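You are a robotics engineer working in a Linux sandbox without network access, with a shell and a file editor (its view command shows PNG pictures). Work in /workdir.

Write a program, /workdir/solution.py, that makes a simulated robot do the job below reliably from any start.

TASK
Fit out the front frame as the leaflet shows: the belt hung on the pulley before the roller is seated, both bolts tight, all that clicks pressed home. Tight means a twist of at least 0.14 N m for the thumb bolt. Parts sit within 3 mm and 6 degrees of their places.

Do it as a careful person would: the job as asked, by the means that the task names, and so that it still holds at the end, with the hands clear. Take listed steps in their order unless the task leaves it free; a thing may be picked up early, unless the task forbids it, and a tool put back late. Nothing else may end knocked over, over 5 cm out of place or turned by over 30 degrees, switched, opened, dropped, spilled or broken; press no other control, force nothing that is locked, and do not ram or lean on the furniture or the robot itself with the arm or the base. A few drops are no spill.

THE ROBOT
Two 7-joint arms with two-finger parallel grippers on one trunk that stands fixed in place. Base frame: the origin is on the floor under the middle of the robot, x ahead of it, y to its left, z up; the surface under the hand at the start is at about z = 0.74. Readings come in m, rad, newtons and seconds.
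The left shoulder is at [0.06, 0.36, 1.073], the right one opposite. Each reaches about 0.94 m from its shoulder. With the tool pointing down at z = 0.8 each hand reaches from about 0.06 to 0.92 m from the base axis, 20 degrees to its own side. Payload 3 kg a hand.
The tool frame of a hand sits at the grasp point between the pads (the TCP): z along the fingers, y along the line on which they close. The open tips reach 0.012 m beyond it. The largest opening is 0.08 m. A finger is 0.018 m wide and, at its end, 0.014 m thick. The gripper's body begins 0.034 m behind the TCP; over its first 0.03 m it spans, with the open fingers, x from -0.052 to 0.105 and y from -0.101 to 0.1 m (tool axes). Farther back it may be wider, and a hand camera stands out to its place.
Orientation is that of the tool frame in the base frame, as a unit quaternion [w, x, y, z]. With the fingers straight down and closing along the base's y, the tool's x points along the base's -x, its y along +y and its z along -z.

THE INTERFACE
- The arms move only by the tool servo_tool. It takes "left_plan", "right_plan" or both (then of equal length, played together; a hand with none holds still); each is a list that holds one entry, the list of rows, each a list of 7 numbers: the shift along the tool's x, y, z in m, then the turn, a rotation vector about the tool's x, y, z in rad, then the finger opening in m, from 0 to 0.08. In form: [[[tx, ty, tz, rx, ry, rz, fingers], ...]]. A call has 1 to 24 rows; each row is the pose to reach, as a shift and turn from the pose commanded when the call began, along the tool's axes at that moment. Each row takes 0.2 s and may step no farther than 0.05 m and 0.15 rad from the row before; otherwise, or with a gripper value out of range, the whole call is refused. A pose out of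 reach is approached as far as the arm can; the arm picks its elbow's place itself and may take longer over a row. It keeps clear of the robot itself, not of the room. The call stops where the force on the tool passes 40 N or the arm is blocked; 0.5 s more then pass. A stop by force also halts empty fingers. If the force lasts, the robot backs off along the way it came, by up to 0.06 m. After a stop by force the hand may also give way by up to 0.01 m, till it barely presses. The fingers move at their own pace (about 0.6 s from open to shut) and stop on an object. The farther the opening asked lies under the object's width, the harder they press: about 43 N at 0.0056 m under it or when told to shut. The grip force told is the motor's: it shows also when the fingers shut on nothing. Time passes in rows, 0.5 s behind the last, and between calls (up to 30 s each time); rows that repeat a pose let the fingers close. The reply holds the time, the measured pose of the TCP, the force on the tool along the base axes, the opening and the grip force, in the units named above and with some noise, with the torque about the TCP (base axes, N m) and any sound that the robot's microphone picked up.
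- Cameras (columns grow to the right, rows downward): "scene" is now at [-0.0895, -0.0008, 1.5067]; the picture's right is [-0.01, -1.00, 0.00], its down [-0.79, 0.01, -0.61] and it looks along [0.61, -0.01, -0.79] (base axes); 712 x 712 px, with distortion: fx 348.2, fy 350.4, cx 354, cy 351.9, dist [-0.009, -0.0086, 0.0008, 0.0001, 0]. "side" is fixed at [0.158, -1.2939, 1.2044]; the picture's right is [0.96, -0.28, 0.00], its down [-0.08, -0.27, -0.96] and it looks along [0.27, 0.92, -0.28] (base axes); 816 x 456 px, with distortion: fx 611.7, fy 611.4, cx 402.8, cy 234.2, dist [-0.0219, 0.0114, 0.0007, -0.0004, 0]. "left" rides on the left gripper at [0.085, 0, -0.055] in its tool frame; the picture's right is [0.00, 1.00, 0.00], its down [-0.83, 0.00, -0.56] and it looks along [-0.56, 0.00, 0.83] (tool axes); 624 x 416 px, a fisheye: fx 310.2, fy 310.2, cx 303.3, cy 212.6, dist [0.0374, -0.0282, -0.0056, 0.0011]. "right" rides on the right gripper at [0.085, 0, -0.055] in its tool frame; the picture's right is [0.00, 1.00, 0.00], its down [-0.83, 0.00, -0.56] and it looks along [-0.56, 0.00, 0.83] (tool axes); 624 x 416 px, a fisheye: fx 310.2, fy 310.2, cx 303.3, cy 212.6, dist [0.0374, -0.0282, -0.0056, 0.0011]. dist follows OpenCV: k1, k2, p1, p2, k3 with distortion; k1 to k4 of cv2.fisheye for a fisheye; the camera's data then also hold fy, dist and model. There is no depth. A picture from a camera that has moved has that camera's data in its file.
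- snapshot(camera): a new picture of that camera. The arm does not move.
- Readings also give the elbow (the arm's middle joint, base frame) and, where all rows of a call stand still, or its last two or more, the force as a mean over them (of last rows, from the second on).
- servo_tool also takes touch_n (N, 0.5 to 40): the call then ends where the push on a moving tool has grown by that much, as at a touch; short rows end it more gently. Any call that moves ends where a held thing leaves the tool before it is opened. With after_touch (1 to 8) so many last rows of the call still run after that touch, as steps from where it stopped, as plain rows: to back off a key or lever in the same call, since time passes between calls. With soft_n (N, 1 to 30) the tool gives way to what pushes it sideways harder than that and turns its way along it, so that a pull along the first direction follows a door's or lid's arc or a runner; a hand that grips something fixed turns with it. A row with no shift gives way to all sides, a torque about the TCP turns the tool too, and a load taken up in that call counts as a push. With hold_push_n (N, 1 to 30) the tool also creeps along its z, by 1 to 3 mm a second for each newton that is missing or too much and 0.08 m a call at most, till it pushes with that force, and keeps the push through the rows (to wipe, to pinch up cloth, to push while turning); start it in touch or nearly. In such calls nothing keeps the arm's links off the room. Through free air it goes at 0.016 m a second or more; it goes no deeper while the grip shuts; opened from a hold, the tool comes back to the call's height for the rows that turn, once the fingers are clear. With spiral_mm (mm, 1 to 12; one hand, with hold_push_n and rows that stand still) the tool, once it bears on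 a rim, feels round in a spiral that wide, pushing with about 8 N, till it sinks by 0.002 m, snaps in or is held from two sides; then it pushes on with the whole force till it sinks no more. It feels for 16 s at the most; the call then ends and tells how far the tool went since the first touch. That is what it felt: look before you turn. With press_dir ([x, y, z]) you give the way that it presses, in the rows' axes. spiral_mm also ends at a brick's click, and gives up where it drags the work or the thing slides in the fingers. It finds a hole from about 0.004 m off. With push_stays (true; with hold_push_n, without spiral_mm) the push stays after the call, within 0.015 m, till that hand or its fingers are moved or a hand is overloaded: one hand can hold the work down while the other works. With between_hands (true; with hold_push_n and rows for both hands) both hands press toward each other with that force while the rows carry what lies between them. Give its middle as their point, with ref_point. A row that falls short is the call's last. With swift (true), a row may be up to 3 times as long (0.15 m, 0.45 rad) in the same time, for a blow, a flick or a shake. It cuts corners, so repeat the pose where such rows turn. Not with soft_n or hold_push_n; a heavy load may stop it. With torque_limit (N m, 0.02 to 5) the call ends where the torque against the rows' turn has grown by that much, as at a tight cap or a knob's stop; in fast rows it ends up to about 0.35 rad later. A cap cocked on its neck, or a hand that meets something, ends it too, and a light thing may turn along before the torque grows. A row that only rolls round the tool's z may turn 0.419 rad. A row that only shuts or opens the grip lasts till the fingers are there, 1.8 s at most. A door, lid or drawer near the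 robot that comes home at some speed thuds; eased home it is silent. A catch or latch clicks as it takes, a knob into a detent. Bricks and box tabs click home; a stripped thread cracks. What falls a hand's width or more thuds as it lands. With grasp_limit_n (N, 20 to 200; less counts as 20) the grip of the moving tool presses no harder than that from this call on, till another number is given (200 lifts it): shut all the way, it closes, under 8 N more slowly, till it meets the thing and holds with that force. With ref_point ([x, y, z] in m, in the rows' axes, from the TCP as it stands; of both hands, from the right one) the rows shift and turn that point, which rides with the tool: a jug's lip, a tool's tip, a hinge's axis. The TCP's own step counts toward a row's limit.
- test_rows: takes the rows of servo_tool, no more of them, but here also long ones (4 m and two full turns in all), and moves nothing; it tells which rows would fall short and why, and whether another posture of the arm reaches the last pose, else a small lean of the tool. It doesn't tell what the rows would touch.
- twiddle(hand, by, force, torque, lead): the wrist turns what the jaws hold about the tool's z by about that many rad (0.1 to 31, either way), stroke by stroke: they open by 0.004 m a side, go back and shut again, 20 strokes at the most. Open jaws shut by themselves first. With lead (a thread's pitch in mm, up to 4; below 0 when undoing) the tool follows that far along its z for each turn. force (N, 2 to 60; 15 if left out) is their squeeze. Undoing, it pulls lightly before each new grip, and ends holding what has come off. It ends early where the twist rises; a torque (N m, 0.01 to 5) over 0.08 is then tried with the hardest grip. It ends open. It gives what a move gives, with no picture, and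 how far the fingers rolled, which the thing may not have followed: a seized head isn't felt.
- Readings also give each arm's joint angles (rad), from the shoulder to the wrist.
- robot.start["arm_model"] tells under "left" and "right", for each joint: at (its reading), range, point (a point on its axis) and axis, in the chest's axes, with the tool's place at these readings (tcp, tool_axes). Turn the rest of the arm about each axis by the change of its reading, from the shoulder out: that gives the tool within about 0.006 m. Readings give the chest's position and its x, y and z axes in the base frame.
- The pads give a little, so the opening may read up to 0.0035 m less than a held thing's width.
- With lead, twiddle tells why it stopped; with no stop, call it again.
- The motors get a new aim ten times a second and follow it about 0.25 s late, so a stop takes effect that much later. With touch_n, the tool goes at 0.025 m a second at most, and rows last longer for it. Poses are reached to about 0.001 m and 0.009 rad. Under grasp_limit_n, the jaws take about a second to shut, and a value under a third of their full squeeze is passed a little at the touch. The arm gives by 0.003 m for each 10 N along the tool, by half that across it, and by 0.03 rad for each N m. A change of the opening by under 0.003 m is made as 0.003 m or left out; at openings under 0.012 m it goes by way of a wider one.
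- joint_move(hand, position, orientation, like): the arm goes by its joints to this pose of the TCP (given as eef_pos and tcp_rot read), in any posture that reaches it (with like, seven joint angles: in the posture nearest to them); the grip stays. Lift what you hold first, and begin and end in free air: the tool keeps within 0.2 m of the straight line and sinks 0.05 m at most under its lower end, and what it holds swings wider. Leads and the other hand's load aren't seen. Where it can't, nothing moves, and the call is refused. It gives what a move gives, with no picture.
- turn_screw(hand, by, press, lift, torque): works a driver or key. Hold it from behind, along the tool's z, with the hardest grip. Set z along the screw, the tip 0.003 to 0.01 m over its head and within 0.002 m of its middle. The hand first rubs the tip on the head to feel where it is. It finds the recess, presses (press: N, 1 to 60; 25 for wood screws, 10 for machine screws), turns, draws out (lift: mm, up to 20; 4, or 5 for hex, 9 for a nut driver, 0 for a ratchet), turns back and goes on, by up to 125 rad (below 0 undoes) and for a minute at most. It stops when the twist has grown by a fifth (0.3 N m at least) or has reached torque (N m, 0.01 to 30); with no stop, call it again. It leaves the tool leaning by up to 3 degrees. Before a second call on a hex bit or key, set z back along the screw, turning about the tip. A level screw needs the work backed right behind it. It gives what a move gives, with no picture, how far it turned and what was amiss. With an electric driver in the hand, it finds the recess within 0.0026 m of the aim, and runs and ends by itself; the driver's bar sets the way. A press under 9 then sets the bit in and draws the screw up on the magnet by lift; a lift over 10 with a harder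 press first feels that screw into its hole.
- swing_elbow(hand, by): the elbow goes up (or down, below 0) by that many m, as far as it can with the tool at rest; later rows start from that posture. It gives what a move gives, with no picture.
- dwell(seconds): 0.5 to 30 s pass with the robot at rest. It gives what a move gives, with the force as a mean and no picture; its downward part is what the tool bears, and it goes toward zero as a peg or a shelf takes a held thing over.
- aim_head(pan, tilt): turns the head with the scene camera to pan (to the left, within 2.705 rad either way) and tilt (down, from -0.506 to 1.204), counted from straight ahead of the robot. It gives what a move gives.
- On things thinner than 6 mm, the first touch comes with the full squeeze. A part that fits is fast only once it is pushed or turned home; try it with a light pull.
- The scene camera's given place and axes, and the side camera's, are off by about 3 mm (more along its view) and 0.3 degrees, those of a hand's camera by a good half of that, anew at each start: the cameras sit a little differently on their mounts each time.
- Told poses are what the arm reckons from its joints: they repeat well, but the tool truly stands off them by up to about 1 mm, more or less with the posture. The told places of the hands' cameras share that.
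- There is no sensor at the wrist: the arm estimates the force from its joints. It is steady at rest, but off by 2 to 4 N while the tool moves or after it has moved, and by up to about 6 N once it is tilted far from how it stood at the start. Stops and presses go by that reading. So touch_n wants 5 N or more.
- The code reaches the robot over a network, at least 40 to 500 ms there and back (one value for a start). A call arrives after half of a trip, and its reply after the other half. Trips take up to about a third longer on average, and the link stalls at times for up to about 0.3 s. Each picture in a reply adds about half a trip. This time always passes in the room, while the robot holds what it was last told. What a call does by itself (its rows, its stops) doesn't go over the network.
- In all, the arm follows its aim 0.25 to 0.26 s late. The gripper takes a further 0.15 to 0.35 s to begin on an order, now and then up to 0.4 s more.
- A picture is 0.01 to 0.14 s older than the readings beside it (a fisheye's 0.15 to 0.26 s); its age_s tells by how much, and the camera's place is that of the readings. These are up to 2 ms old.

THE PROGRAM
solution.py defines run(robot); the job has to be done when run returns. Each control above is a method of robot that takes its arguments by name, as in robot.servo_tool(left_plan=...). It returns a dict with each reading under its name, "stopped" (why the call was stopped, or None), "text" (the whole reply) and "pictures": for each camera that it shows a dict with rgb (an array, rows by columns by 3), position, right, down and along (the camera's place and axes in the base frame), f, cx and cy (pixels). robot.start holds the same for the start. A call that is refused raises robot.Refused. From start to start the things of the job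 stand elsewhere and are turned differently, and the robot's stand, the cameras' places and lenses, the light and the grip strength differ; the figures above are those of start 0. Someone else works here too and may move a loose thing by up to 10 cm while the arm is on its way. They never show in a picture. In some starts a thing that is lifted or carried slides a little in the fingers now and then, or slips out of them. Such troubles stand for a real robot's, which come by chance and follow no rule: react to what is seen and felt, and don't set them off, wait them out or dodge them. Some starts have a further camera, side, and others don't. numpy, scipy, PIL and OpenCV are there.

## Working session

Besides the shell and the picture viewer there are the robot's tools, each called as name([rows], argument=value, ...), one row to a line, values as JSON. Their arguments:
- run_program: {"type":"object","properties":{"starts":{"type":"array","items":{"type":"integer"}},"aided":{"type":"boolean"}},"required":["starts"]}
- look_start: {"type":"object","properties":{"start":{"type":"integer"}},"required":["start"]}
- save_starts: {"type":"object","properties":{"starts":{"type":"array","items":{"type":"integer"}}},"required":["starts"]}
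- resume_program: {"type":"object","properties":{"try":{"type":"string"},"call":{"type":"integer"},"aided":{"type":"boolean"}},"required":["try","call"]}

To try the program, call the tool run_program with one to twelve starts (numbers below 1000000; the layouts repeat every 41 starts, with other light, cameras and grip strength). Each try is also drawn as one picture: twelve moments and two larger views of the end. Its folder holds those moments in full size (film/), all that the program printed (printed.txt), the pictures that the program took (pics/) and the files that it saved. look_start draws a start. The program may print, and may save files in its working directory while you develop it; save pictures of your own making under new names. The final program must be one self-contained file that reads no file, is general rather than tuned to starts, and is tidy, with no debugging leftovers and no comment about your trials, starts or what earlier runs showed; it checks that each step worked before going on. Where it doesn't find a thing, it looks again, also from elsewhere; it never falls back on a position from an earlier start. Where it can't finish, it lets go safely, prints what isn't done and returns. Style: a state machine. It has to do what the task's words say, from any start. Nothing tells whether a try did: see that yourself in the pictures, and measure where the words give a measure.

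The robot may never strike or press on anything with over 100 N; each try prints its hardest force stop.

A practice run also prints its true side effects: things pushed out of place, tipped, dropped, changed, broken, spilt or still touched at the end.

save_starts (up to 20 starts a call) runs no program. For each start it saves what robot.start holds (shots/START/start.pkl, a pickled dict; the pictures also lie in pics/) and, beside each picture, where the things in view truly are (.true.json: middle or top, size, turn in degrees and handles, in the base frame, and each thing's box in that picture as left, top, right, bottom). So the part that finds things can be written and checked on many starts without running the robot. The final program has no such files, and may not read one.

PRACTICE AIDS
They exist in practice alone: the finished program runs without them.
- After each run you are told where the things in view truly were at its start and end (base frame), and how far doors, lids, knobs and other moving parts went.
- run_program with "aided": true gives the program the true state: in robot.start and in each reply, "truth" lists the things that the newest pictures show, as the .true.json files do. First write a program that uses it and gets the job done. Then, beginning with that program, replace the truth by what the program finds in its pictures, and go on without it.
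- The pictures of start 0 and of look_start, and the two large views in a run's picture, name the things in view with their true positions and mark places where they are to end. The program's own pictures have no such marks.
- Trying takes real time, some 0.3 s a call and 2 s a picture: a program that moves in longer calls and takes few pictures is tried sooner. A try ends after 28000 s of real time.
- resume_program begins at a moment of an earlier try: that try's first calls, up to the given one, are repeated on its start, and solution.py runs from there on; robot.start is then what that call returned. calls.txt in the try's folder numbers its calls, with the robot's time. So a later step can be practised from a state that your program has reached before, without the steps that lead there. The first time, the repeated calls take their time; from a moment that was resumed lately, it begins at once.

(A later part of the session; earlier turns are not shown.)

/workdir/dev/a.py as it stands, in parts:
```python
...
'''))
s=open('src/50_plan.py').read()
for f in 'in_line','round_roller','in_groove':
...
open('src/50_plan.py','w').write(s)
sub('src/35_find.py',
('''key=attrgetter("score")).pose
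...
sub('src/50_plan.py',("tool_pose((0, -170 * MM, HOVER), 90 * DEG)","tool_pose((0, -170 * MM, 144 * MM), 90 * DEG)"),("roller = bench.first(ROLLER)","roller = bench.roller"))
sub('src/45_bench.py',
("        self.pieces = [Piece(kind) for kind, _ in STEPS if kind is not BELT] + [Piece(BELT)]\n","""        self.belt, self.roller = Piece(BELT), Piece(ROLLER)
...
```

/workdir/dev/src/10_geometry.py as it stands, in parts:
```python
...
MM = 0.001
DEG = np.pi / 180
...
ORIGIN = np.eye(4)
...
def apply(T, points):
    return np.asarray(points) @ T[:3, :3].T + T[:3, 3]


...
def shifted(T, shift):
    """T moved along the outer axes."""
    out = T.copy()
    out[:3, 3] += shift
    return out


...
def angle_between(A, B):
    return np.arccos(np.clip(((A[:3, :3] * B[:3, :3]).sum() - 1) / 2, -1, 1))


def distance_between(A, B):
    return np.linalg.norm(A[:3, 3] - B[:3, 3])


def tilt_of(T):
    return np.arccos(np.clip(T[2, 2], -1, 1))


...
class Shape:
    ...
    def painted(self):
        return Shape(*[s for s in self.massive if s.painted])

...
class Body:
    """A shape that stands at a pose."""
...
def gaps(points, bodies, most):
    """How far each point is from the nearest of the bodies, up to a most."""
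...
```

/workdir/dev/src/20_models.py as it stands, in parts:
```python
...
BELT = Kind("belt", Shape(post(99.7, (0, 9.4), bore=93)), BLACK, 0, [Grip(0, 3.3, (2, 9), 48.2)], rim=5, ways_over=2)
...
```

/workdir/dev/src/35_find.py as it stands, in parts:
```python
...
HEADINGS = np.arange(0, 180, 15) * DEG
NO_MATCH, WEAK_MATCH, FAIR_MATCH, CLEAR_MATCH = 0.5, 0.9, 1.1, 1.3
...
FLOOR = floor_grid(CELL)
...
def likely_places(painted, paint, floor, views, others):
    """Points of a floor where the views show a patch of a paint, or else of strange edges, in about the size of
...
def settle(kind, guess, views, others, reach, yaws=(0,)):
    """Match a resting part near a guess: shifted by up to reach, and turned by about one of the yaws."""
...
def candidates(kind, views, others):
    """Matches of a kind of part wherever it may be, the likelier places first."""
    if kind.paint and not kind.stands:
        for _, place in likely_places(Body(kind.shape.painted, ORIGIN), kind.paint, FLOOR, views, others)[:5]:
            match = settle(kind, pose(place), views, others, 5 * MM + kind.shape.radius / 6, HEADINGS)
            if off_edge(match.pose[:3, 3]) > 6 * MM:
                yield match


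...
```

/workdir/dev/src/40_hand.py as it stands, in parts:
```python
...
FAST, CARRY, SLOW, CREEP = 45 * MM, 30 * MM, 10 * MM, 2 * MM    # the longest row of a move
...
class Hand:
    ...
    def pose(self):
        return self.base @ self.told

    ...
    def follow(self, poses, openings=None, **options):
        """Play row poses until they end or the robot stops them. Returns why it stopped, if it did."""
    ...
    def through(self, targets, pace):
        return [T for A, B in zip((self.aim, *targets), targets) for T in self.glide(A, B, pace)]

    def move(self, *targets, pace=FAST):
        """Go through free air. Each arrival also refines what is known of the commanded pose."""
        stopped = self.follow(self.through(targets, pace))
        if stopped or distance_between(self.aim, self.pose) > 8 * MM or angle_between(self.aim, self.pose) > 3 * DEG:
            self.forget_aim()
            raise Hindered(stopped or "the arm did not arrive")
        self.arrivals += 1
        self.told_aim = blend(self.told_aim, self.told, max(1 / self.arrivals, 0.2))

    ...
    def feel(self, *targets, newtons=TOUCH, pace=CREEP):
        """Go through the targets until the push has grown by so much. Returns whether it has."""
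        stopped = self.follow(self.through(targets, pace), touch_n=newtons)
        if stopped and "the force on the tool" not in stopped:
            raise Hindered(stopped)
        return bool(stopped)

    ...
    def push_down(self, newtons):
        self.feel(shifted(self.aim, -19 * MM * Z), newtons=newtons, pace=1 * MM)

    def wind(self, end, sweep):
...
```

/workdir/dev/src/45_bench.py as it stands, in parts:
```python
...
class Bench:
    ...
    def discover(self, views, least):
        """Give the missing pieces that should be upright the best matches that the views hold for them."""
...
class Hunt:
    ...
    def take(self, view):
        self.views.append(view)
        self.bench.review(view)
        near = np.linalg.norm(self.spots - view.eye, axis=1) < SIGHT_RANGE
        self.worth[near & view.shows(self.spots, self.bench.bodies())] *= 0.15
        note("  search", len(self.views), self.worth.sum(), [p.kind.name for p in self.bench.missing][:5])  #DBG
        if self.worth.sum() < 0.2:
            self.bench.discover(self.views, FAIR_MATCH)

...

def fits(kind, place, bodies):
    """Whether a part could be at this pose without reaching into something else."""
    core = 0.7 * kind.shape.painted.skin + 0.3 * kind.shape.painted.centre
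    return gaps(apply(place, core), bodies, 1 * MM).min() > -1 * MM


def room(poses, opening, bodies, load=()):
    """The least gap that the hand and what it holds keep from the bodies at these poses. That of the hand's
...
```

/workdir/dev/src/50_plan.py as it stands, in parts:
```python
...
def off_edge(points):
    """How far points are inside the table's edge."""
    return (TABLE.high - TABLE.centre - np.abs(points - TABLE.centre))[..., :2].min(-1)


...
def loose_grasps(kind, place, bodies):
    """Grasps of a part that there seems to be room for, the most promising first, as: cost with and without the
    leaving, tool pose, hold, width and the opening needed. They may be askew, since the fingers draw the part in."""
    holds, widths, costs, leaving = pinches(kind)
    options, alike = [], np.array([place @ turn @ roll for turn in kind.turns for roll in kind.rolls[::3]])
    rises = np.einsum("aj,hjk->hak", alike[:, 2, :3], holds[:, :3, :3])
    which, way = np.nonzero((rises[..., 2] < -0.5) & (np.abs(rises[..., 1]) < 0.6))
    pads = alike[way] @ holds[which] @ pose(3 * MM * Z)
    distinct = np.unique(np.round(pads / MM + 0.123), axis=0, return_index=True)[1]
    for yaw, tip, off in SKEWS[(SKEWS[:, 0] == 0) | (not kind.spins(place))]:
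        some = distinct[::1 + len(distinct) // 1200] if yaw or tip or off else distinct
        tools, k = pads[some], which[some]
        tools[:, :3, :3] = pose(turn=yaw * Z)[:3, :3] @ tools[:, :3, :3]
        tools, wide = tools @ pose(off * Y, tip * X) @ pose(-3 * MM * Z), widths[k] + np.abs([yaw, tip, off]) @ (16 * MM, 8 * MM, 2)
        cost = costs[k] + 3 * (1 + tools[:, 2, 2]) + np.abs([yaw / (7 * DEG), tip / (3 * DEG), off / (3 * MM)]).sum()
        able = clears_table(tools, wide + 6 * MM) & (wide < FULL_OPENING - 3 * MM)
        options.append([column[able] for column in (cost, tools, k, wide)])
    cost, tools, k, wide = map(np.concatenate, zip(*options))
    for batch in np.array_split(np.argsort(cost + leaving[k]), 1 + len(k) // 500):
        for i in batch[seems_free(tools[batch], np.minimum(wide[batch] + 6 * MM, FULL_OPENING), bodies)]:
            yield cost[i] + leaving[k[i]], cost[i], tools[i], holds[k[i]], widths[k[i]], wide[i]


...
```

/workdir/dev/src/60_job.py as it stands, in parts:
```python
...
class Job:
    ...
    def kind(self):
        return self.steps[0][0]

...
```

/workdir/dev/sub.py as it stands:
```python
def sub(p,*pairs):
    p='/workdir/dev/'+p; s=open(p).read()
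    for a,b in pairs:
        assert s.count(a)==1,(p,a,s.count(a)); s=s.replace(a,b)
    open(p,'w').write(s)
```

```bash
cd /workdir/dev; cat src/20_models.py; cat harness.py drop.py; cat br.sh
```

```text
# ------------------------------------------------------------------ the work
# Sizes are in mm. The bench axes have their origin on the table under the middle of the frame,
# x along its arms toward the beam, y to the left and z up.

LEFT, RIGHT = 1, -1
SIDES = (LEFT, RIGHT)
TABLE_HEIGHT = 0.74
TABLE = Shape(Solid((-275, 430), (-1000, 465), (-200, 0)))
TRAY = Solid((-3, 85), (-200, 200), (30, 34.3))


def frame_side(s):
    """One arm of the frame with its wheel bracket and the block that it stands on."""
    def y(a, b):
        return s * a, s * b

    solids = [Solid((-117.5, 85), y(200, 220), (30, 70)), Solid((-111, 109), y(195.7, 223.8), (0, 30)),
              Solid((7, 12), y(220, 260), (30.5, 50)), Solid((68, 73), y(220, 260), (30.5, 50)),
              post(6.3, (70, 79), (-102, s * 210)), post(7, (70, 79), (100, s * 198)),
              post(6.4, (70, 70), (-60, s * 210)), Solid((114.5, 117.5), y(110, 130), (0, 63)),
              Solid((117.5, 140), y(110, 130), (0, 5), sharp=False)]
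    for cheek in y(226, 231), y(251, 256):
        solids += [Solid((12, 68), cheek, (30.5, 41)), Solid((12, 35.5), cheek, (41, 56)),
                   Solid((44.5, 68), cheek, (41, 56))]
    return solids + [block(4, 20, (70, 78), (x, s * 210), sharp=False) for x in (-69.5, -50.5)]


FRAME = Shape(
    TRAY, Solid((-3, -0.4), (-200, 200), (34.3, 38)), Solid((85, 114.5), (-9.4, 9.4), (30, 58.5)),
    *[Solid((85, 114.5), (s * 9.4, s * 220), (30, 70)) for s in SIDES], block(14.3, 75.3, (70, 70), (99.9, -90.2)),
    post(3.8, (34.3, 46.5), (42, 83.5)), post(3.8, (34.3, 46.5), (42, 177.5)),
    post(5.8, (34.3, 46.5), (48, -40)), post(5.8, (34.3, 46.5), (48, -110)),
    post(32, (34.3, 45), (42, 30), bore=27), post(22.3, (70, 77), (99.7, 59.7), bore=18),
    block(19, 23.5, (34.3, 51), (15.7, -166.2)), block(13.9, 17.5, (51, 51), (15.7, -166.2)),
    block(25.5, 36, (70, 77), (100, 120), sharp=False), *frame_side(LEFT), *frame_side(RIGHT))

STANDS = Shape(
    Solid((-217, -157), (-105, 148), (0, 6)), *[block(52, 20, (6, 52), (-187, y)) for y in (-91, 134)],
    *[block(8, 20, (52, 62), (x, y)) for x in (-209, -165) for y in (-91, 134)],
    *[block(47, 43, (0, 4), (-60, s * 405)) for s in SIDES],
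    *[block(8, 32, (4, 9), (x, s * 405)) for s in SIDES for x in (-78, -42)],
    *[block(32, 32, (0, 19.3), (25, s * 405)) for s in SIDES], *[post(7, (19.3, 19.3), (25, s * 405)) for s in SIDES])

NEXT_JOB = Shape(*[Solid(span(x, 18), (-600, -481), (0, 13)) for x in (-215, -168)], Solid((-280, -40), (-900, -600), (0, 14)),
                 Solid((-35, 100), (-900, -545), (0, 75)), Solid((125, 350), (-900, -595), (0, 260)))

LEAFLET = Shape(Solid((0, 1), (-210, 210), (3, 303)), Solid((0, 0), (-200, 200), (11, 275)))
LEAFLET_STAND = Shape(Solid((-7, 150), (-218, 218), (-5, 310)))
LEAFLET_LEAN = pose(turn=30 * DEG * Y)


@dataclass(frozen=True)
class Paint:
    """A colour in shares of the table's, and how far shade may dim and light may raise it."""
    colour: tuple
    darkest: float = 0.45
    brightest: float = 1.6
    on_top: bool = False    # it stands out only on the faces that look up


RIBBED, CREAM = Paint(None, on_top=True), Paint((1.5, 1.47, 1.44), 0.84, on_top=True)
NAVY, GREY = Paint((0.55, 0.6, 0.69), 0.4, 1.2), Paint((0.6, 0.6, 0.63), 0.7, 1.35)
BLACK, GLOSSY_BLACK = Paint((0.3, 0.3, 0.31), 0.2, 1.4), Paint((0.3, 0.3, 0.31), 0.1, 1.9)
GREEN, BLUE, YELLOW = Paint((0.24, 0.51, 0.31)), Paint((0.19, 0.41, 0.85)), Paint((1.25, 1.04, 0.26))
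ORANGE, SCARLET, CRIMSON = Paint((1.2, 0.62, 0.25)), Paint((1.13, 0.42, 0.3)), Paint((1.2, 0.4, 0.39), 0.3)


@dataclass(frozen=True)
class Grip:
    """Faces to take a part by: the turn of the closing line off the part's y (None: any), their distance
    apart, the band of heights that the pads may cover, and where along its y the part balances."""
    turn: float
    width: float
    band: tuple
    balance: float = 0


@dataclass(eq=False)
class Kind:
    """A sort of part, in its own axes: upright as it is fitted, the origin under its middle."""
    name: str
    shape: Shape
    paint: Paint
    ways_round: int         # how many turns about z look and fit alike; 0 for any
    grips: list
    rim: float              # how far above its seat it first meets the frame
    soft: bool = False
    clicks: bool = False
    let_go: float = 0       # how far above its seat the fingers have to leave it
    stands: tuple = ()      # the holders on the bench that are made for it
    ways_over: int = 1      # how many turns about y look and fit alike
    mouth: Solid = None     # where it is hollow and looks pitch dark

    @property
    def colour(self):
        """Its paint, if that stands out on all its faces."""
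        return None if self.paint is GREY or self.paint and self.paint.on_top else self.paint

    @cached_property
    def turns(self):
        """The turns about its z that leave the part as it was."""
        return [pose(turn=angle * Z) for angle in np.linspace(0, 2 * np.pi, self.ways_round or 24, False)]

    @cached_property
    def rolls(self):
        """The same about its y."""
        return [turned(ORIGIN, angle * Y, self.shape.centre) for angle in np.linspace(0, 2 * np.pi, self.ways_over, False)]

    def spins(self, place):
        """Whether a turn about the vertical makes no difference to it at this pose."""
        return self.ways_round == 0 and abs(place[2, 2]) > 0.98


MODULE = Kind("power module", Shape(
    block(51, 110.5, (0, 2), painted=False), block(43.6, 76.3, (2, 20)),
    *[block(1.6, 76.3, (20, 30.4), (6 * k, 0)) for k in np.arange(-3.5, 4)],
    *[post(6.8, (2, 2), (0, s * 47)) for s in SIDES]), RIBBED, 2, [Grip(90, 44, (21.5, 30))], rim=13)
CAPACITOR = Kind("capacitor", Shape(post(24.7, (0, 36.2)), post(19, (36.2, 36.2))),
                 GREEN, 0, [Grip(None, 25, (14, 36))], rim=11)
SENSOR = Kind("sensor", Shape(block(11.5, 15.5, (0, 42)), *[spot(4, s * 5.75, 35) for s in SIDES]),
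              ORANGE, 2, [Grip(0, 16, (21, 42)), Grip(90, 12, (21, 42))], rim=17, clicks=True)
PAD = Kind("motor pad", Shape(post(29.8, (0, 3.5), bore=8), post(23.6, (3.5, 17.8), bore=8)),
           BLUE, 0, [Grip(None, 24, (7.5, 18))], rim=13, soft=True)
GROMMET = Kind("cord grommet", Shape(
    block(31.5, 17.2, (0, 21.7)), *[block(2.8, 27, (0, 21.7), (s * 17.15, 0)) for s in SIDES],
    *[spot(7, s * 18.55, 10) for s in SIDES]), CREAM, 2, [Grip(0, 18, (13.5, 22)), Grip(90, 37, (4, 22))], rim=12)
BREAKER = Kind("breaker", Shape(post(15.1, (0, 20)), post(9.5, (20, 24))),
               YELLOW, 0, [Grip(None, 16, (9, 20))], rim=7, clicks=True)
SWITCH = Kind("switch", Shape(block(17.5, 27.7, (0, 17)), block(14, 22, (17, 20))),
              CRIMSON, 2, [Grip(0, 28, (9, 17)), Grip(90, 18, (9, 17))], rim=7, clicks=True)
WHEEL = Kind("wheel", Shape(drum(49.6, span(0, 12.4), 25, blunt=True), drum(44.6, span(0, 17.6), 25, blunt=True),
                            drum(7.6, span(0, 29.5), 25, painted=False)),
             GREY, 2, [Grip(0, 18, (41, 50))], rim=15, let_go=10.5, ways_over=72,
             stands=tuple(at_mm(-60, s * 405, 4.3) for s in SIDES))
HOOD = Kind("hood", Shape(block(62.6, 36, (0, 28))), GLOSSY_BLACK, 2, [Grip(90, 63, (9, 28)), Grip(0, 36.5, (21.5, 28))],
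            rim=20, clicks=True, mouth=block(52, 27, (-0.5, -0.5)))
BELT = Kind("belt", Shape(post(99.7, (0, 9.4), bore=93)), BLACK, 0, [Grip(0, 3.3, (2, 9), 48.2)], rim=5, ways_over=2)
CRADLE, ROLLER_SEAT = at_mm(-187, 0, 73), at_mm(-60, 0, 74)
ROLLER = Kind("roller", Shape(
    drum(42, (-180, 180), painted=False), drum(32, (-183, 183), painted=False, sharp=False),
    *[drum(size, y, sharp=False) for size, y in ((72, (-155, -152)), (63, (-171, -155)), (72, (-174, -171)))],
    drum(12, (-199, 199), painted=False), *[block(14, 24, (-4, 4), (0, s * 211), painted=False) for s in SIDES],
    *[post(8, (4, 4), (0, s * 210)) for s in SIDES]),
    BLACK, 1, [Grip(90, 42, (-9, 9), -22)], rim=8, ways_over=2, stands=(CRADLE,))
PULLEY_END = Shape(drum(72, (-174, -152)), drum(42, (-152, -110), painted=False), drum(42, (-180, -174), painted=False),
                   drum(12, (-223, -180), painted=False))
ROLLER_END = Kind("roller's end", Shape(block(14, 24, (-4, 4), (0, -211)), post(8, (4, 4), (0, -210))), None, 1, [], rim=0)
BOLT = Kind("thumb bolt", Shape(post(24, (28, 40)), post(12, (21.5, 28), painted=False), post(6, (0, 21.5), painted=False)),
            None, 0, [Grip(None, 24, (29, 40))], rim=21.5, stands=tuple(at_mm(25, s * 405, 2.7) for s in SIDES))
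BUMPER = Kind("bumper", Shape(post(27.4, (0, 15.5)), post(22, (15.5, 18.8), sharp=False), post(18.5, (18.8, 19.8)),
                              post(8, (0, 0))),
              BLACK, 0, [Grip(None, 28, (2.5, 16))], rim=9, soft=True, clicks=True)
CUSHION = Kind("cushion", Shape(post(25.4, (0, 13.8)), post(8.4, (0, 0))),
               SCARLET, 0, [Grip(None, 26, (2.5, 14))], rim=9, soft=True, clicks=True)

# The belt round the pulley's axis, in the roller's axes, and how far below that it hangs.
BELT_ON_PULLEY = pose(-163 * MM * Y, -6 * DEG * Y) @ pose(turn=90 * DEG * X) @ at_mm(0, 0, -4.7)
BELT_SAG = 14 * MM
# Its way there, as shift and yaw: over the shaft, past the frame's arm, across the flange with the held side
# leading, and sideways into the groove.
BELT_WAY = np.array([(-6, -80, 4, 8), (-6, -36, 4, 8), (2, -23, 4, 8), (9, -16, 4, 8), (9, -9, 1, 7),
                     (7.8, -6, 1, 4), (7.8, -2, 1, -1), (9, -1, 0, -1), (11.5, -1, 0, 0)])
ROLLER_PLAY = 46 * MM       # how far the roller can lie off the middle of its cradle


def in_line(roller, place):
    """Whether the roller is off a place only along its own length, and by a little roll."""
    ends = apply(roller - place, np.outer(SIDES, ROLLER.shape.high * Y))
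    return np.abs(ends[:, ::2]).max() < 4 * MM and angle_between(roller, place) < 13 * DEG


def hanging_belt(roller):
    return shifted(roller @ BELT_ON_PULLEY, -BELT_SAG * Z)


def round_roller(belt, roller):
    """Whether the belt stands or hangs round the roller."""
    x, y, z = apply(inverse(roller) @ belt, BELT.shape.centre)
    return np.hypot(x, z) < 42 * MM and abs(y) < ROLLER.shape.high[1] and abs(belt[2, 2]) < 0.9


def in_groove(belt, seat):
    off = apply(belt - seat, BELT.shape.centre)
    note("  belt off", (off / MM).round(1), np.arccos(abs(belt[:3, 2] @ seat[:3, 2])) / DEG)  #DBG
    return np.linalg.norm(off) < 2.1 * MM and abs(belt[:3, 2] @ seat[:3, 2]) > np.cos(5 * DEG)


# The leaflet's steps in their order, as the kind of part and its seat. The belt's seat rides on the roller,
# and the belt is seen to once more when that has been moved.
STEPS = [
    (MODULE, at_mm(42, 130.3, 34)), (CAPACITOR, at_mm(42, 30, 34)),
    (PAD, at_mm(48, -40, 34)), (PAD, at_mm(48, -110, 34)), (SENSOR, at_mm(15.8, -166.1, 34)),
    (BREAKER, at_mm(99.8, 59.8, 70)), (GROMMET, at_mm(99.8, 0, 58.5)), (SWITCH, at_mm(99.8, 119.8, 70)),
    *[(WHEEL, at_mm(40, s * 241, 20)) for s in SIDES],
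    *[(HOOD, at_mm(40, -s * 241, 50)) for s in SIDES],
    (BELT, None), (ROLLER, ROLLER_SEAT), (BELT, None),
    *[(BOLT, at_mm(-60, -s * 210, 56.6)) for s in SIDES],
    *[step for s in SIDES for step in ((BUMPER, at_mm(100, s * 198, 70)), (CUSHION, at_mm(-102, s * 210, 70)))]]


@cache
def gripper(opening_mm):
    """The fingers and the rest of the hand, in the tool's axes."""
    w = opening_mm / 2
    steps = [(9, 0, 14.5, (-6, 12)), (9.5, 7, 19, (-12, -6)), (10, 10, 25, (-20, -12)), (11, 10, 28, (-34, -20))]
    fingers = [Solid((-x, x), (s * (w + inner), s * (w + outer)), z) for x, inner, outer, z in steps for s in SIDES]
    return Shape(*fingers), Shape(
        Solid((-21, 21), (-102, 102), (-100, -34)), Solid((-52, -21), (-17, 17), (-80, -44)),
        Solid((72, 110), (-14, 14), (-84, -46)), Solid((21, 80), (-8, 8), (-100, -68)), post(90, (-170, -100)))
# ---- development harness (never part of the final file)
import time as _time, pickle as _pickle, base64 as _b64, zlib as _zlib, traceback as _tb, builtins as _bi
_LOG=None; _N=[0]; _JOB=[None]; RESUME=globals().get('RESUME'); SKIP=globals().get('SKIP',()); STOP=globals().get('STOP')
def p6(T): return np.round(np.r_[T[:3,3]/MM,rotvec(T)/DEG],1).tolist()
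def note(*a):
    if _LOG: _LOG.write(' '.join(f'{x:.2f}' if isinstance(x,(float,np.floating)) else str(x) for x in a)+'\n'); _LOG.flush()
def print(*a): note('PRINT',*a); _bi.print(f'[{_N[0]}]',*[str(x)[:150] for x in a])
_KNOWN=('clock','left_','right_','chest','head pan','left joints','right joints','stops so far','truth')
class _Robot:
    def __init__(s,r): s.r=r; s.start=r.start; s.Refused=r.Refused
    def __getattr__(s,n):
        def f(**k):
            try: r=getattr(s.r,n)(**k)
            except s.r.Refused as e: note('   REFUSED',n,e); raise
            _N[0]+=1; job=_JOB[0]
            side='left' if 'left_plan' in k else 'right' if 'right_plan' in k else k.get('hand',k.get('camera'))
            h=[h for h in job.hands if h.name==side]; line=f'   #{_N[0]} {n} {side} '+' '.join(f'{a}={len(v[0]) if "plan" in a else v}' for a,v in k.items() if a not in('camera','hand','press_dir')).replace(f'{side}_plan=','rows=')
            if h and side+'_eef_pos' in r and n!='test_rows':
                line+=f' t={r["clock"]:.0f} p={np.round(apply(h[0].base,r[side+"_eef_pos"])/MM,1).tolist()} F={np.round(r[side+"_wrist_force"]).astype(int).tolist()} w={r[side+"_width"]/MM:.1f} g={r[side+"_finger_force"]:.0f}'
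            extra=[l for l in r['text'].split('\n') if l and not l.startswith(_KNOWN)] if n!='snapshot' else []
            extra=' | '.join(extra).replace('the force on the tool changed by as much as was asked','TOUCH').replace("; the commanded pose now lies on the row's line, as far along as the tool got",'')
            note(line,extra[:400])
            if n=='snapshot' and r.get('truth') and job.steps and _CUR[0] not in('SEARCH','ORIENT'):
                for t in r['truth']:
                    if t['name'].split()[-1] in (job.kind.name.split()[-1],)+(('belt','roller') if job.kind in (BELT,ROLLER) else ()):
                        note('      TRUE',t['name'],np.round((np.array(t['centre'])-_ORG[0])/MM,1).tolist(),'yaw',t['yaw'],'tilt',t['tilt'],t['foot_top_z'])
            return r
        return f
_ORG=[np.array([.5,-.015,.74])]
_CONST={id(v):k for k,v in list(globals().items()) if isinstance(v,(Kind,Shape,Paint))}
_CLS={c.__name__:c for c in list(globals().values()) if isinstance(c,type) and c.__module__==Job.__module__ and not issubclass(c,Enum)}
def _dump(o,memo):
    if id(o) in _CONST: return ('const',_CONST[id(o)])
    if isinstance(o,_Robot): return ('robot',)
    if isinstance(o,State): return ('state',o.name)
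    if o is _JOB[0].readings: return ('readings',)
    if type(o).__name__ in _CLS:
        if id(o) in memo: return ('ref',id(o))
        memo.add(id(o)); d=dict(vars(o))
        if isinstance(o,View): d={k:v for k,v in d.items() if k not in('rgb','shades','painted','grain')}
        return ('obj',id(o),type(o).__name__,{k:_dump(v,memo) for k,v in d.items()})
    if isinstance(o,(list,tuple)): return ('seq',isinstance(o,tuple),[_dump(v,memo) for v in o])
    return ('raw',o)
def _load(d,memo,robot,rd):
    t=d[0]
    if t=='const': return globals()[d[1]]
    if t=='robot': return robot
    if t=='state': return State[d[1]]
    if t=='readings': return rd
    if t=='ref': return memo[d[1]]
    if t=='seq': return (tuple if d[1] else list)(_load(v,memo,robot,rd) for v in d[2])
    if t=='obj':
        o=memo[d[1]]=Job(robot) if d[2]=='Job' else Bench() if d[2]=='Bench' else object.__new__(_CLS[d[2]])
        for k,v in d[3].items():
            if k not in('boxes','top','foot'): o.__dict__[k]=_load(v,memo,robot,rd)
        if d[2]=='Bench': o.belt,o.roller=([p for p in o.pieces if p.kind is k][0] for k in (BELT,ROLLER))
        if d[2]=='Job':
            o.belt,o.roller=o.bench.belt,o.bench.roller; ks=[k for k,_ in o.steps]
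            if ROLLER in ks and ks[ks.index(ROLLER)+1] is not BELT: o.steps.insert(ks.index(ROLLER)+1,(BELT,None))
        return o
    return d[1]
_STATES={}; _LOOKS={}; _look0=Bench.look
def _look(self,hand,held=()):
    v=_look0(self,hand,held); job=_JOB[0]
    _LOOKS[_N[0]]=_zlib.compress(_pickle.dumps((v.pose,hand.name,{k:x for k,x in job.readings.items() if k not in('pictures','text')},_dump(job,set()),_CUR[0],_ORG[0])))
    d=p6(v.dbg[1])
    if max(map(abs,d[:3]))>2 or v.frame_score<.5: note('  registered',d,'score',v.frame_score,'points',v.dbg[3])
    return v
Bench.look=_look; _CUR=[None]
class _Stop(BaseException): pass
class _Skip(BaseException): pass
def _save(): _pickle.dump(_LOOKS,open('looks.pkl','wb')); _pickle.dump(_STATES,open('states.pkl','wb'))
def mark(job,state):
    if _N[0]>globals().get('CAP',1100): raise _Stop
    if state is State.CHOOSE: _save()
    if state is State.FINISH and len(job.steps)>1 and job.hands and globals().get('GO_ON'): raise _Skip
    if state is State.CHOOSE:
        while job.steps and job.steps[0][0].name.split()[-1] in SKIP: job.steps=job.steps[1:]
        if not job.steps or job.steps[0][0].name.split()[-1]==STOP: raise _Stop
    tf=job.transfer; _CUR[0]=state.name
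    note(f'== {state.name} {job.kind.name if job.steps else ""} after #{_N[0]} try {job.attempts} cpu {_time.process_time():.0f} wall {_time.time()-_T0[0]:.0f}',
         *(('|',tf.hand.name,'cost',float(tf.cost),'piece',p6(tf.piece.pose),'hold',p6(tf.hold@DOWN),'open',tf.pick.opening/MM,'way',len(tf.pick.way),'aside' if tf.aside else '') if state is State.APPROACH else ()))
    _STATES.setdefault(_N[0],_zlib.compress(_pickle.dumps((state.name,_dump(job,set()),_ORG[0]))))
_T0=[0]
def run(robot):
    global _LOG
    _LOG=open('log.txt','w'); _T0[0]=_time.time(); robot=_Robot(robot); state=State.ORIENT
    if RESUME:
        n,blob=min(RESUME,key=lambda e:abs(e[0]-robot.start['clock']))[1:]
        name,d,_ORG[0]=_pickle.loads(_zlib.decompress(_b64.b64decode(blob))); _N[0]=n; state=State[name]
        job=_load(d,{},robot,dict(robot.start))
    else:
        job=Job(robot)
        for t in robot.start.get('truth') or ():
            if 'roller' in t['name']: _ORG[0]=np.array([t['centre'][0]+.187,t['centre'][1],.74])
    _JOB[0]=job
    if 'MOST_LOOKS' in globals(): Hunt.MOST_LOOKS=MOST_LOOKS
    try:
        if 'experiment' in globals(): experiment(job,state)
        else:
            while True:
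                try: job.run(state); break
                except _Skip:
                    print('SKIPPED',job.kind.name); h=job.hand
                    if job.holding: h.set_fingers(h.width+8*MM); job.holding=False
                    job.hunt=None
                    for p in job.bench.missing:
                        if p.kind is job.kind: p.fitted=True
                    job.steps,job.attempts,state=job.steps[1:],0,State.CHOOSE
    except _Stop: print('stopped as set')
    except Exception: note(_tb.format_exc()); _bi.print(_tb.format_exc()[-700:])
    _save(); _bi.print('calls',_N[0],'clock',job.readings['clock'],'wall',round(_time.time()-_T0[0]),'cpu',round(_time.process_time()))
_carry0=Job.carry; _RNG=[None]; _DROPPED=set()
def _carry(job):
    if _RNG[0] is None: _RNG[0]=np.random.default_rng(int(job.readings['clock']*1000))
    rng=_RNG[0]; h,piece=job.hand,job.piece; kind=piece.kind
    if id(piece) not in _DROPPED and not job.transfer.aside and (kind.name.split()[-1] in DROP if isinstance(DROP,str) else kind is not ROLLER and rng.random()<DROP):
        _DROPPED.add(id(piece)); h.back_out(); bodies=job.bench.bodies()
        rows=h.through(route(h,h.aim,job.transfer.put.way[-1],bodies,[job.transfer.load]),CARRY)
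        h.follow(rows[:1+int(len(rows)*rng.random()**1.5)]); T=h.aim
        for k in range(20*(kind is not ROLLER)):
            U=T@pose(turn=np.r_[rng.uniform(-10,10),rng.uniform(-35,35),0]*DEG*(.5 if kind in(MODULE,WHEEL,BELT) else 1))
            while room([U],h.width+.012,bodies,[job.transfer.load])<8*MM or arm_room(h,U,bodies)<0: U=shifted(U,.01*Z)
            if h.strain(U)<.9 and U[2,2]<-.6: h.move(U,pace=SLOW); break
        note('INJECTED DROP',kind.name,p6(job.held.pose)); h.set_fingers(h.width+.012)
        raise Hindered('dropped on purpose')
    _DROPPED.add(id(piece))
    return _carry0(job)
Job.carry=_carry
#!/bin/bash
# br.sh RUN from to : one line per event
f=$(ls -d /workdir/runs/$1* | head -1)/log.txt
awk -v a=${2:-0} -v b=${3:-99999} '{if(match($0,/^   #[0-9]+/)) n=substr($0,5,RLENGTH-4)+0; if(n>=a&&n<=b) print n": "$0}' $f | grep -E ": (== APPROACH|  examined|INJECT|PRINT|  seen|held|  high|  top|  strokes|.*Error|.*REFUSED)" | sed -E 's/cpu [0-9]* wall [0-9]* //; s/after #[0-9]+ //; s/np.float64//g; s/, /,/g; s/\.0\b//g; s/-0\b([^.])/0\1/g; s/== APPROACH/>/; s/(examined [a-z ]+) \[[^]]*\] centre/\1/; s/piece (\[[^,]*,[^,]*,[^,]*),[^]]*\]/\1]/; s/  +/ /g' | awk '/^[0-9]+: (seen|held|high|top|strokes)/{sub(/^[0-9]+:/,""); printf "%s;",$0;next}{printf "\n%s",$0}' | cut -c1-${4:-260}; echo
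```

```bash
cd /workdir/dev; cat src/30_vision.py
```

```text
# ------------------------------------------------------------------ pictures

class View:
    """A picture with its lens, and the pose of its camera."""

    def __init__(self, picture):
        self.rgb = np.asarray(picture["rgb"], np.float32)
        self.fisheye = picture.get("model") == "fisheye"
        self.focal = np.array([picture["f"], picture.get("fy", picture["f"])])
        self.middle = np.array([picture["cx"], picture["cy"]])
        self.dist = np.array(picture.get("dist", np.zeros(5)), float)
        axes = np.array([picture["right"], picture["down"], picture["along"]]).T
        self.pose = self.told = pose(picture["position"], Rotation.from_matrix(axes).as_rotvec())
        self.usable = np.pad(np.ones(np.subtract(self.rgb.shape[:2], 10), np.float32), 5)
        if self.fisheye:
            u, v = np.moveaxis((np.dstack(np.indices(self.usable.shape)[::-1]) - self.middle) / self.focal, 2, 0)
            self.usable[(np.hypot(u, v) > 1) | (v > 0.56 - 0.2 * u * u)] = 0     # the lens's rim and the hand's body
        self.shades = self.rgb / np.median(self.rgb, (0, 1))
        self.painted, self.frame_score = {}, 0

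    @property
    def eye(self):
        return self.pose[:3, 3]

    def shrunk(self, times):
        """The same view with coarser pixels, in which edges draw from farther off."""
        small = copy(self)
        vars(small).pop("grain", None)
        small.rgb, small.shades, small.usable = (cv2.resize(image, None, fx=1 / times, fy=1 / times, interpolation=cv2.INTER_AREA)
                                                 for image in (self.rgb, self.shades, self.usable))
        small.focal, small.middle, small.painted = self.focal / times, (self.middle + 0.5) / times - 0.5, {}
        return small

    def pixel_size(self, point):
        return np.linalg.norm(point - self.eye, axis=-1) / self.focal[0]

    def project(self, points):
        x, y, z = np.moveaxis(apply(inverse(self.pose), points), -1, 0)
        k = self.dist
        if self.fisheye:
            r = np.sqrt(x * x + y * y) + 1e-12
            angle = np.minimum(np.arctan2(r, z), 1.4)
            a = angle * angle
            scale = angle / r * (1 + a * (k[0] + a * (k[1] + a * (k[2] + a * k[3]))))
            u, v = x * scale, y * scale
        else:
            z = np.maximum(z, 0.5 * np.sqrt(x * x + y * y) + 1e-12)
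            x, y = x / z, y / z
            a = x * x + y * y
            scale = 1 + a * (k[0] + a * (k[1] + a * k[4]))
            u = x * scale + 2 * k[2] * x * y + k[3] * (a + 2 * x * x)
            v = y * scale + 2 * k[3] * x * y + k[2] * (a + 2 * y * y)
        return np.stack([u, v], -1) * self.focal + self.middle

    def across(self, points, tangents):
        """Where edge points fall in the picture, and the direction across the edge there."""
        pixels = self.project(points)
        return pixels, unit(self.project(points + 1e-4 * tangents) - pixels)[..., ::-1] * (1, -1)

    @staticmethod
    def sample(image, pixels):
        flat = pixels.reshape(-1, 2).astype(np.float32)
        rows = np.pad(flat, ((0, 256 - len(flat) % 256), (0, 0))).reshape(-1, 256, 2)
        values = cv2.remap(image, rows, None, cv2.INTER_LINEAR).reshape((-1,) + image.shape[2:])
        return values[:len(flat)].reshape(pixels.shape[:-1] + image.shape[2:])

    def shows(self, points, bodies):
        seen = self.sample(self.usable, self.project(points)) > 0.5
        seen[seen] = ~hidden(self.eye, points[seen], bodies)
        return seen

    def blind(self, solids, place):
        """Leave out what these solids cover."""
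        for solid in solids:
            hull = cv2.convexHull(self.project(apply(place, solid.skin(10 * MM))).astype(np.int32))
            cv2.fillConvexPoly(self.usable, hull, 0)
            cv2.polylines(self.usable, [hull], True, 0, 9)

    def balance(self, table_points):
        """Express colours in shares of the table's, whose brightness changes slowly across the picture."""
        smooth = cv2.GaussianBlur(self.rgb, (0, 0), 0.8)
        pixels = self.project(table_points).astype(int)
        colours = smooth[pixels[:, 1], pixels[:, 0]] if len(pixels) > 20 else smooth[self.usable > 0]
        shades = smooth / np.median(colours, 0)
        found = shades[pixels[:, 1], pixels[:, 0]]
        plain = (np.ptp(found, axis=1) < 0.12) & (np.abs(found.mean(1) - 1) < 0.4)
        sums = np.zeros((smooth.shape[0] // 4 + 1, smooth.shape[1] // 4 + 1, 2), np.float32)
        np.add.at(sums, tuple(pixels[plain].T[::-1] // 4), np.c_[found[plain].mean(1), np.ones(plain.sum())])
        sums = cv2.GaussianBlur(sums, (0, 0), 7) + 1e-3
        self.shades = shades / cv2.resize(sums[..., 0] / sums[..., 1], smooth.shape[1::-1])[..., None]

    def paint(self, paint):
        """How much each pixel looks like this paint, from 0 to 1."""
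        if paint is RIBBED and paint not in self.painted:
            grey = np.log(self.shades.mean(2) + 0.1)
            ripple = np.minimum(np.abs(grey - cv2.GaussianBlur(grey, (0, 0), 2.5)) / 0.06, 1)
            self.painted[paint] = cv2.morphologyEx(cv2.GaussianBlur(ripple, (0, 0), 2), cv2.MORPH_OPEN, np.ones((19, 19)))
        elif paint not in self.painted:
            colour = np.array(paint.colour, np.float32)
            light = np.clip(self.shades @ colour / (colour @ colour), paint.darkest, paint.brightest)
            miss = ((self.shades - light[..., None] * colour) ** 2) @ np.ones(3, np.float32)
            self.painted[paint] = np.exp(-0.5 * miss / (0.07 + 0.25 * colour.std() * light) ** 2)
        return self.painted[paint]

    @cached_property
    def grain(self):
        """At each pixel the doubled direction across the edge there, the longer the clearer the edge is."""
        smooth = cv2.GaussianBlur(np.sqrt(self.rgb + 20), (0, 0), 1.0)
        du, dv = cv2.Sobel(smooth, -1, 1, 0), cv2.Sobel(smooth, -1, 0, 1)
        uu, vv, uv = [a @ np.ones(3, np.float32) for a in (du * du, dv * dv, du * dv)]
        noise = 12 * np.percentile((uu + vv)[self.usable > 0], 25) + 0.3
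        return (np.dstack([uu - vv, 2 * uv]) / (uu + vv + noise)[..., None]).astype(np.float32)

    def strange(self, bodies):
        """How clear an edge there is near each pixel that none of the bodies accounts for."""
        free = self.usable.copy()
        for body in bodies:
            points = apply(body.pose, body.shape.outline(apply(body.back, self.eye), 2 * MM)[0])
            free[tuple(self.project(points[self.shows(points, [])]).astype(int).T[::-1])] = 0
        bends = np.abs(cv2.Laplacian(cv2.GaussianBlur(np.sqrt(self.rgb.mean(2) + 40), (0, 0), 1.4), -1))
        edges = np.clip(bends / (5 * np.median(bends[free > 0]) + 0.005) - 1, 0, 1)
        return cv2.dilate(edges * cv2.erode(free, np.ones((11, 11))), np.ones((9, 9)))

    def edge_offsets(self, pixels, normals, reach):
        """How far across each expected edge the picture shows one, and how clearly."""
        steps = ticks(reach + 1.5, 0.5)
        spots = (pixels[:, None, None] + steps[:, None, None] * normals[:, None, None]
                 + ticks(2, 1)[:, None] * (normals[:, ::-1] * (1, -1))[:, None, None])
        profile = self.sample(self.rgb, spots).mean(2)
        slope = np.linalg.norm(profile[:, 4:] - profile[:, :-4], axis=2)
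        before, here, after, steps = slope[:, :-2], slope[:, 1:-1], slope[:, 2:], steps[3:-3]
        peaks = np.sqrt(np.maximum(here - 4, 0)) * (here >= before) * (here > after)
        best = np.arange(len(pixels)), (peaks * np.exp(-0.5 * (steps / (0.6 * reach)) ** 2)).argmax(1)
        bend = np.minimum(before[best] - 2 * here[best] + after[best], -1e-6)
        offsets = steps[best[1]] + np.clip(0.25 * (before[best] - after[best]) / bend, -0.5, 0.5)
        return offsets, (peaks[best] > 2) * np.minimum(here[best] / 25, 1)


class Sight:
    """What a view should show of a body: its lines, its painted inside and a rim around it, in its own axes."""

    def __init__(self, view, body, others, paint=None):
        self.view, self.paint, shape = view, paint, body.shape
        pixel = view.pixel_size(body.centre)
        eye = apply(body.back, view.eye)
        self.spacing = 2 ** round(np.log2(max(2.5 * pixel, shape.radius / 60) / MM)) * MM
        points, tangents = shape.outline(eye, self.spacing)
        plain = np.abs((unit(points - eye) * tangents).sum(1)) < 0.93
        seen = plain & view.shows(apply(body.pose, points), others)
        self.points, self.tangents = points[seen], tangents[seen]
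        self.share = seen.sum() / max(plain.sum(), 1)
        self.weight = self.share ** 2 / pixel * MM if seen.sum() > 5 else 0
        self.inside = self.around = np.zeros((0, 3))
        if paint and self.weight:
            self.spread(body, others, eye, pixel)

    def spread(self, body, others, eye, pixel):
        painted = body.shape.painted
        steps = np.linspace(-1, 1, 44) * (painted.radius + 4 * pixel + 2 * MM)
        plane = apply(pose(painted.centre, swing(Z, unit(eye - painted.centre))), grid(steps, steps, 0))
        rays = unit(plane - eye)
        depth = painted.hit(eye, rays, -0.5 * MM)
        inside = (eye + rays * np.minimum(depth, 9)[:, None])[depth < 9]
        if self.paint.on_top:
            inside = inside[apply(body.pose, inside)[:, 2] > body.top - 2.5 * MM]
        for mark in (s for s in body.shape.solids if s.flat):
            inside = inside[mark.distance(inside) > 1.5 * MM]
        near, far = (np.isfinite(body.shape.hit(eye, rays, k * (pixel + 0.5 * MM))) for k in (1, 2.5))
        kept = [p[self.view.shows(apply(body.pose, p), others)] for p in (inside, plane[far & ~near])]
        self.inside, self.around = (p[::len(p) // 70 + 1] for p in kept)

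    def scores(self, poses):
        """How well the picture agrees with the body at each of some poses that are turned much alike:
        up to 1 for its lines and up to 1 more for its paint."""
        view, every = self.view, len(self.points) // 400 + 1
        points, middle = self.points[::every], poses[len(poses) // 2]
        u, v = view.across(apply(middle, points), self.tangents[::every] @ middle[:3, :3].T)[1].T
        grain = view.sample(view.grain, view.project(apply_each(poses, points)))
        total = (grain[..., 0] @ (u * u - v * v) + grain[..., 1] @ (2 * u * v)) / len(points)
        for spots, worth in (self.inside, 1), (self.around, -0.5):
            if len(spots):
                total += worth * view.sample(view.paint(self.paint), view.project(apply_each(poses, spots))).mean(1)
        return total if len(self.inside) else 2.5 * total


def sights_of(body, views, others, paint=None):
    """The best few sights of a body."""
    def promise(view):
        return view.shows(points, []).mean() / view.pixel_size(body.centre)

    sights, points = [], apply(body.pose, body.shape.skin[::len(body.shape.skin) // 60 + 1])
    for view in sorted(views, key=promise, reverse=True):
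        if sum(s.share for s in sights) < 2.5 and promise(view):
            sights.append(Sight(view, body, others, paint))
    return [s for s in sights if s.weight]


def agreement(sights, poses):
    if not sights:
        return np.zeros(len(poses))
    return np.average([s.scores(poses) for s in sights], 0, [s.weight for s in sights])


def best_shift(sights, place, shifts):
    """The shift of a body that the pictures agree with most: that pose and its score."""
    poses = np.tile(place, (len(shifts), 1, 1))
    poses[:, :3, 3] += shifts
    scores = agreement(sights, poses)
    return poses[scores.argmax()], scores.max()


def spread_of(shift_mm, turn_deg):
    """The covariance of a pose from the standard deviations of its shifts and turns."""
    return np.diag(np.r_[np.broadcast_to(shift_mm, 3) * MM, np.broadcast_to(turn_deg, 3) * DEG] ** 2)


def fit(sights, place, expected, spread, axes, reaches=(4, 3, 2.5, 2, 2)):
    """Pull the lines of a body, beginning at a place, onto the edges in the pictures. How far it may be from
    its expected pose is given as a covariance in some axes. Returns its pose and the covariance that is left."""
    stiffness, own = np.linalg.inv(spread), inverse(axes) @ expected
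    first = inverse(axes) @ place @ inverse(own)
    step = np.r_[first[:3, 3], rotvec(first)]
    for reach in reaches:
        normal, pull = stiffness.copy(), -stiffness @ step
        for sight in sights:
            view, points = sight.view, apply(place, sight.points)
            pixels, normals = view.across(points, sight.tangents @ place[:3, :3].T)
            offsets, weights = view.edge_offsets(pixels, normals, reach)
            weights = weights / (1 + (4 * offsets / reach) ** 2) / (1 + len(points) / 200)
            slopes = np.stack([((view.project(points + 1e-5 * axis) - pixels) * normals).sum(1) / 1e-5
                               for axis in axes[:3, :3].T], 1)
            slopes = np.c_[slopes, np.cross(apply(inverse(axes), points), slopes)]
            normal += slopes.T @ (slopes * weights[:, None])
            pull += slopes.T @ (weights * offsets)
        step += np.linalg.solve(normal, pull)
        place = axes @ pose(step[:3], step[3:]) @ own
    return place, np.linalg.inv(normal)


class Camera:
    """Learns from the frame's edges in each picture where the bench stands and how the camera sits."""

    PLAY = spread_of(0.4, 0.08)     # what is left unexplained from one posture to the next
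    BENCH_SPREAD = spread_of((7, 7, 1), (0.08, 0.08, 0.8))

    def __init__(self, bench, mount_spread):
        self.bench, self.mount = bench, np.eye(4)
        self.spread = np.block([[self.BENCH_SPREAD, np.zeros((6, 6))], [np.zeros((6, 6)), mount_spread]])

    def register(self, view, others):
        """Give the view its pose in the bench axes. Returns the pose of the robot's base in them."""
        view.pose = inverse(self.bench) @ view.told @ self.mount
        lever = adjoint(view.pose)
        effect = np.hstack([np.eye(6), -lever])
        before = effect @ self.spread @ effect.T + lever @ self.PLAY @ lever.T
        sights = sights_of(Body(FRAME, ORIGIN), [view], others)
        doubt = np.sqrt(before[0, 0] + before[1, 1])
        steps, results = ticks(2.5 * doubt, 0.25 * MM + doubt / 7), []
        for height in ticks(1.2 * np.sqrt(before[2, 2]), 2.5 * MM):
            place = pose(height * Z)
            for _ in range(2):
                place, _ = best_shift(sights, place, grid(steps, steps, 0))
                place, after = fit(sights, place, ORIGIN, before, ORIGIN, (6, 4, 3, 2.5, 2, 2))
            results.append((agreement(sights, [place])[0], place, after))
        view.frame_score, place, after = max(results, key=lambda result: result[0])
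        gain = self.spread @ effect.T @ np.linalg.inv(before)
        change = gain @ np.r_[place[:3, 3], rotvec(place)]
        self.spread -= gain @ (before - after) @ gain.T
        self.bench, self.mount = self.bench @ pose(change[:3], change[3:6]), self.mount @ pose(change[6:9], change[9:])
        view.pose = inverse(place) @ view.pose
        view.dbg = (doubt, place, view.frame_score, sum(len(s.points) for s in sights))  #DBG
        return view.pose @ inverse(view.told @ self.mount)
```

```bash
cd /workdir/dev; ls /workdir/runs | tail -15; for r in 029_start15 029_start19 029_start27; do grep -E "^  search" /workdir/runs/$r/log.txt | awk '{printf "%s:%s ", $2,$3} END{print ""}'; done; cat sub.py
```

```text
021_start9
022_start14
023_start7
024_start8
025_start14
026_start14
027_start14
028_start14
029_start15
029_start17
029_start19
029_start20
029_start27
029_start32
030_start17
1:0.71 2:0.47 3:0.32 4:0.25 5:0.21 6:0.17 7:0.15 1:0.39 2:0.29 
1:0.71 2:0.47 3:0.33 4:0.26 5:0.21 6:0.18 1:0.38 2:0.22 1:0.40 2:0.22 1:0.32 2:0.17 1:0.48 2:0.32 3:0.26 4:0.23 
1:0.71 2:0.47 3:0.33 4:0.26 5:0.20 6:0.17 
def sub(p,*pairs):
    p='/workdir/dev/'+p; s=open(p).read()
    for a,b in pairs:
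        assert s.count(a)==1,(p,a,s.count(a)); s=s.replace(a,b)
    open(p,'w').write(s)
```

```bash
cd /workdir/dev; cp -r src src_v3b; cat > e1.py <<'EOF'
from sub import sub
sub('src/40_hand.py',
('''        stopped = self.follow(self.through(targets, pace))
        if stopped or distance_between(self.aim, self.pose) > 8 * MM or angle_between(self.aim, self.pose) > 3 * DEG:
''','''        stopped = self.follow(self.through(targets, pace))
        miss = max(distance_between(self.aim, self.pose) / (8 * MM), angle_between(self.aim, self.pose) / (3 * DEG))
        if stopped or miss > (1 if self.arrivals else 2.5):
'''),
('''        self.feel(shifted(self.aim, -19 * MM * Z), newtons=newtons, pace=1 * MM)
''','''        """Push until the force has grown by so much or the arm has given way too far, and ease off."""
        if not self.feel(shifted(self.aim, -26 * MM * Z), newtons=newtons, pace=1.31 * MM):
            self.follow(self.through([shifted(self.aim, (self.pose - self.aim)[2, 3] * Z)], SLOW))
'''))
sub('src/20_models.py',
('''def in_line(roller, place):''','''def in_seat(kind, place, seat):
    """Whether a part has entered its seat, so that it needs only pressing or turning home."""
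    x, y, z = (place - seat)[:3, 3]
    turn = min(angle_between(place @ turn, seat) for turn in kind.turns) if kind.ways_round else tilt_of(place)
    return np.hypot(x, y) < 2.5 * MM and z < (kind.rim - 2) * MM and turn < 10 * DEG


def in_line(roller, place):'''))
sub('src/35_find.py',
('''        for _, place in likely_places(Body(kind.shape.painted, ORIGIN), kind.paint, FLOOR, views, others)[:5]:
            match = settle(kind, pose(place), views, others, 5 * MM + kind.shape.radius / 6, HEADINGS)
            if off_edge(match.pose[:3, 3]) > 6 * MM:
                yield match
''','''        places = likely_places(Body(kind.shape.painted, ORIGIN), kind.paint, FLOOR, views, others)
        for place in [place for _, place in places if off_edge(place) > 0][:8]:
            match = settle(kind, pose(place), views, others, 5 * MM + kind.shape.radius / 6, HEADINGS)
            if off_edge(match.pose[:3, 3]) > 6 * MM:
                yield match


def fits(kind, place, bodies):
    """Whether a part could be at this pose without reaching into something else."""
    core = kind.shape.painted.centre + (kind.shape.painted.skin - kind.shape.painted.centre) * (0.97 if kind is BELT else 0.7)
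    return gaps(apply(place, core), bodies, 1 * MM).min() > -1 * MM


def locate_seated(kind, seat, views, others):
    """Match a part in its seat or on its way into it."""
    return max((settle(kind, shifted(seat, rise * MM * Z), views, others, 1.5 * MM) for rise in np.arange(0, kind.rim - 2, 2)),
               key=attrgetter("score"))
'''))
sub('src/45_bench.py',
('''def fits(kind, place, bodies):
    """Whether a part could be at this pose without reaching into something else."""
    core = 0.7 * kind.shape.painted.skin + 0.3 * kind.shape.painted.centre
    return gaps(apply(place, core), bodies, 1 * MM).min() > -1 * MM


''',''),
('''self.bench.discover(self.views, FAIR_MATCH)''','''self.bench.discover(self.views, FAIR_MATCH if len(self.views) > 4 else CLEAR_MATCH)'''))
sub('src/50_plan.py',('tip / (3 * DEG), off / (3 * MM)','tip / (2 * DEG), off / (5 * MM)'))
EOF
python e1.py; sed -n 1,325p src/10_geometry.py | grep -n "def \|^class " | head -80
```

```text
23:def pose(shift=(0, 0, 0), turn=(0, 0, 0)):
31:def at_mm(x, y, z=0):
35:def inverse(T):
42:def apply(T, points):
46:def apply_each(poses, points):
51:def shifted(T, shift):
58:def turned(T, turn, about):
63:def rotvec(T):
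67:def angle_between(A, B):
71:def distance_between(A, B):
75:def tilt_of(T):
79:def blend(A, B, share):
85:def unit(v):
89:def swing(start, end):
95:def adjoint(T):
101:def ticks(reach, step):
107:def grid(*axes):
113:class Solid:
119:    def __init__(self, x, y, z, axis=None, bore=0, sharp=True, blunt=False, painted=True):
127:    def distance(self, points):
138:    def hit(self, eye, rays, grow):
155:    def line(self, middle, k, spacing):
160:    def edges(self, spacing):
176:    def flanks(self, eye, spacing):
185:    def skin(self, spacing):
196:def span(middle, size):
200:def block(size_x, size_y, z, at=(0, 0), **more):
204:def post(diameter, z, at=(0, 0), **more):
209:def drum(diameter, y, height=0, **more):
214:def spot(diameter, x, height):
219:class Shape:
222:    def __init__(self, *solids):
229:    def distance(self, points):
232:    def hit(self, eye, rays, grow=0.0):
237:    def painted(self):
241:    def skin(self):
245:    def rims(self):
249:    def creases(self, spacing):
259:    def outline(self, eye, spacing):
269:class Body:
272:    def __init__(self, shape, place):
277:    def top(self):
281:    def foot(self):
286:    def boxes(self):
291:    def hit(self, eye, rays, grow=0.0):
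300:def hidden(eye, points, bodies, grow=1 * MM):
309:def gaps(points, bodies, most):
```

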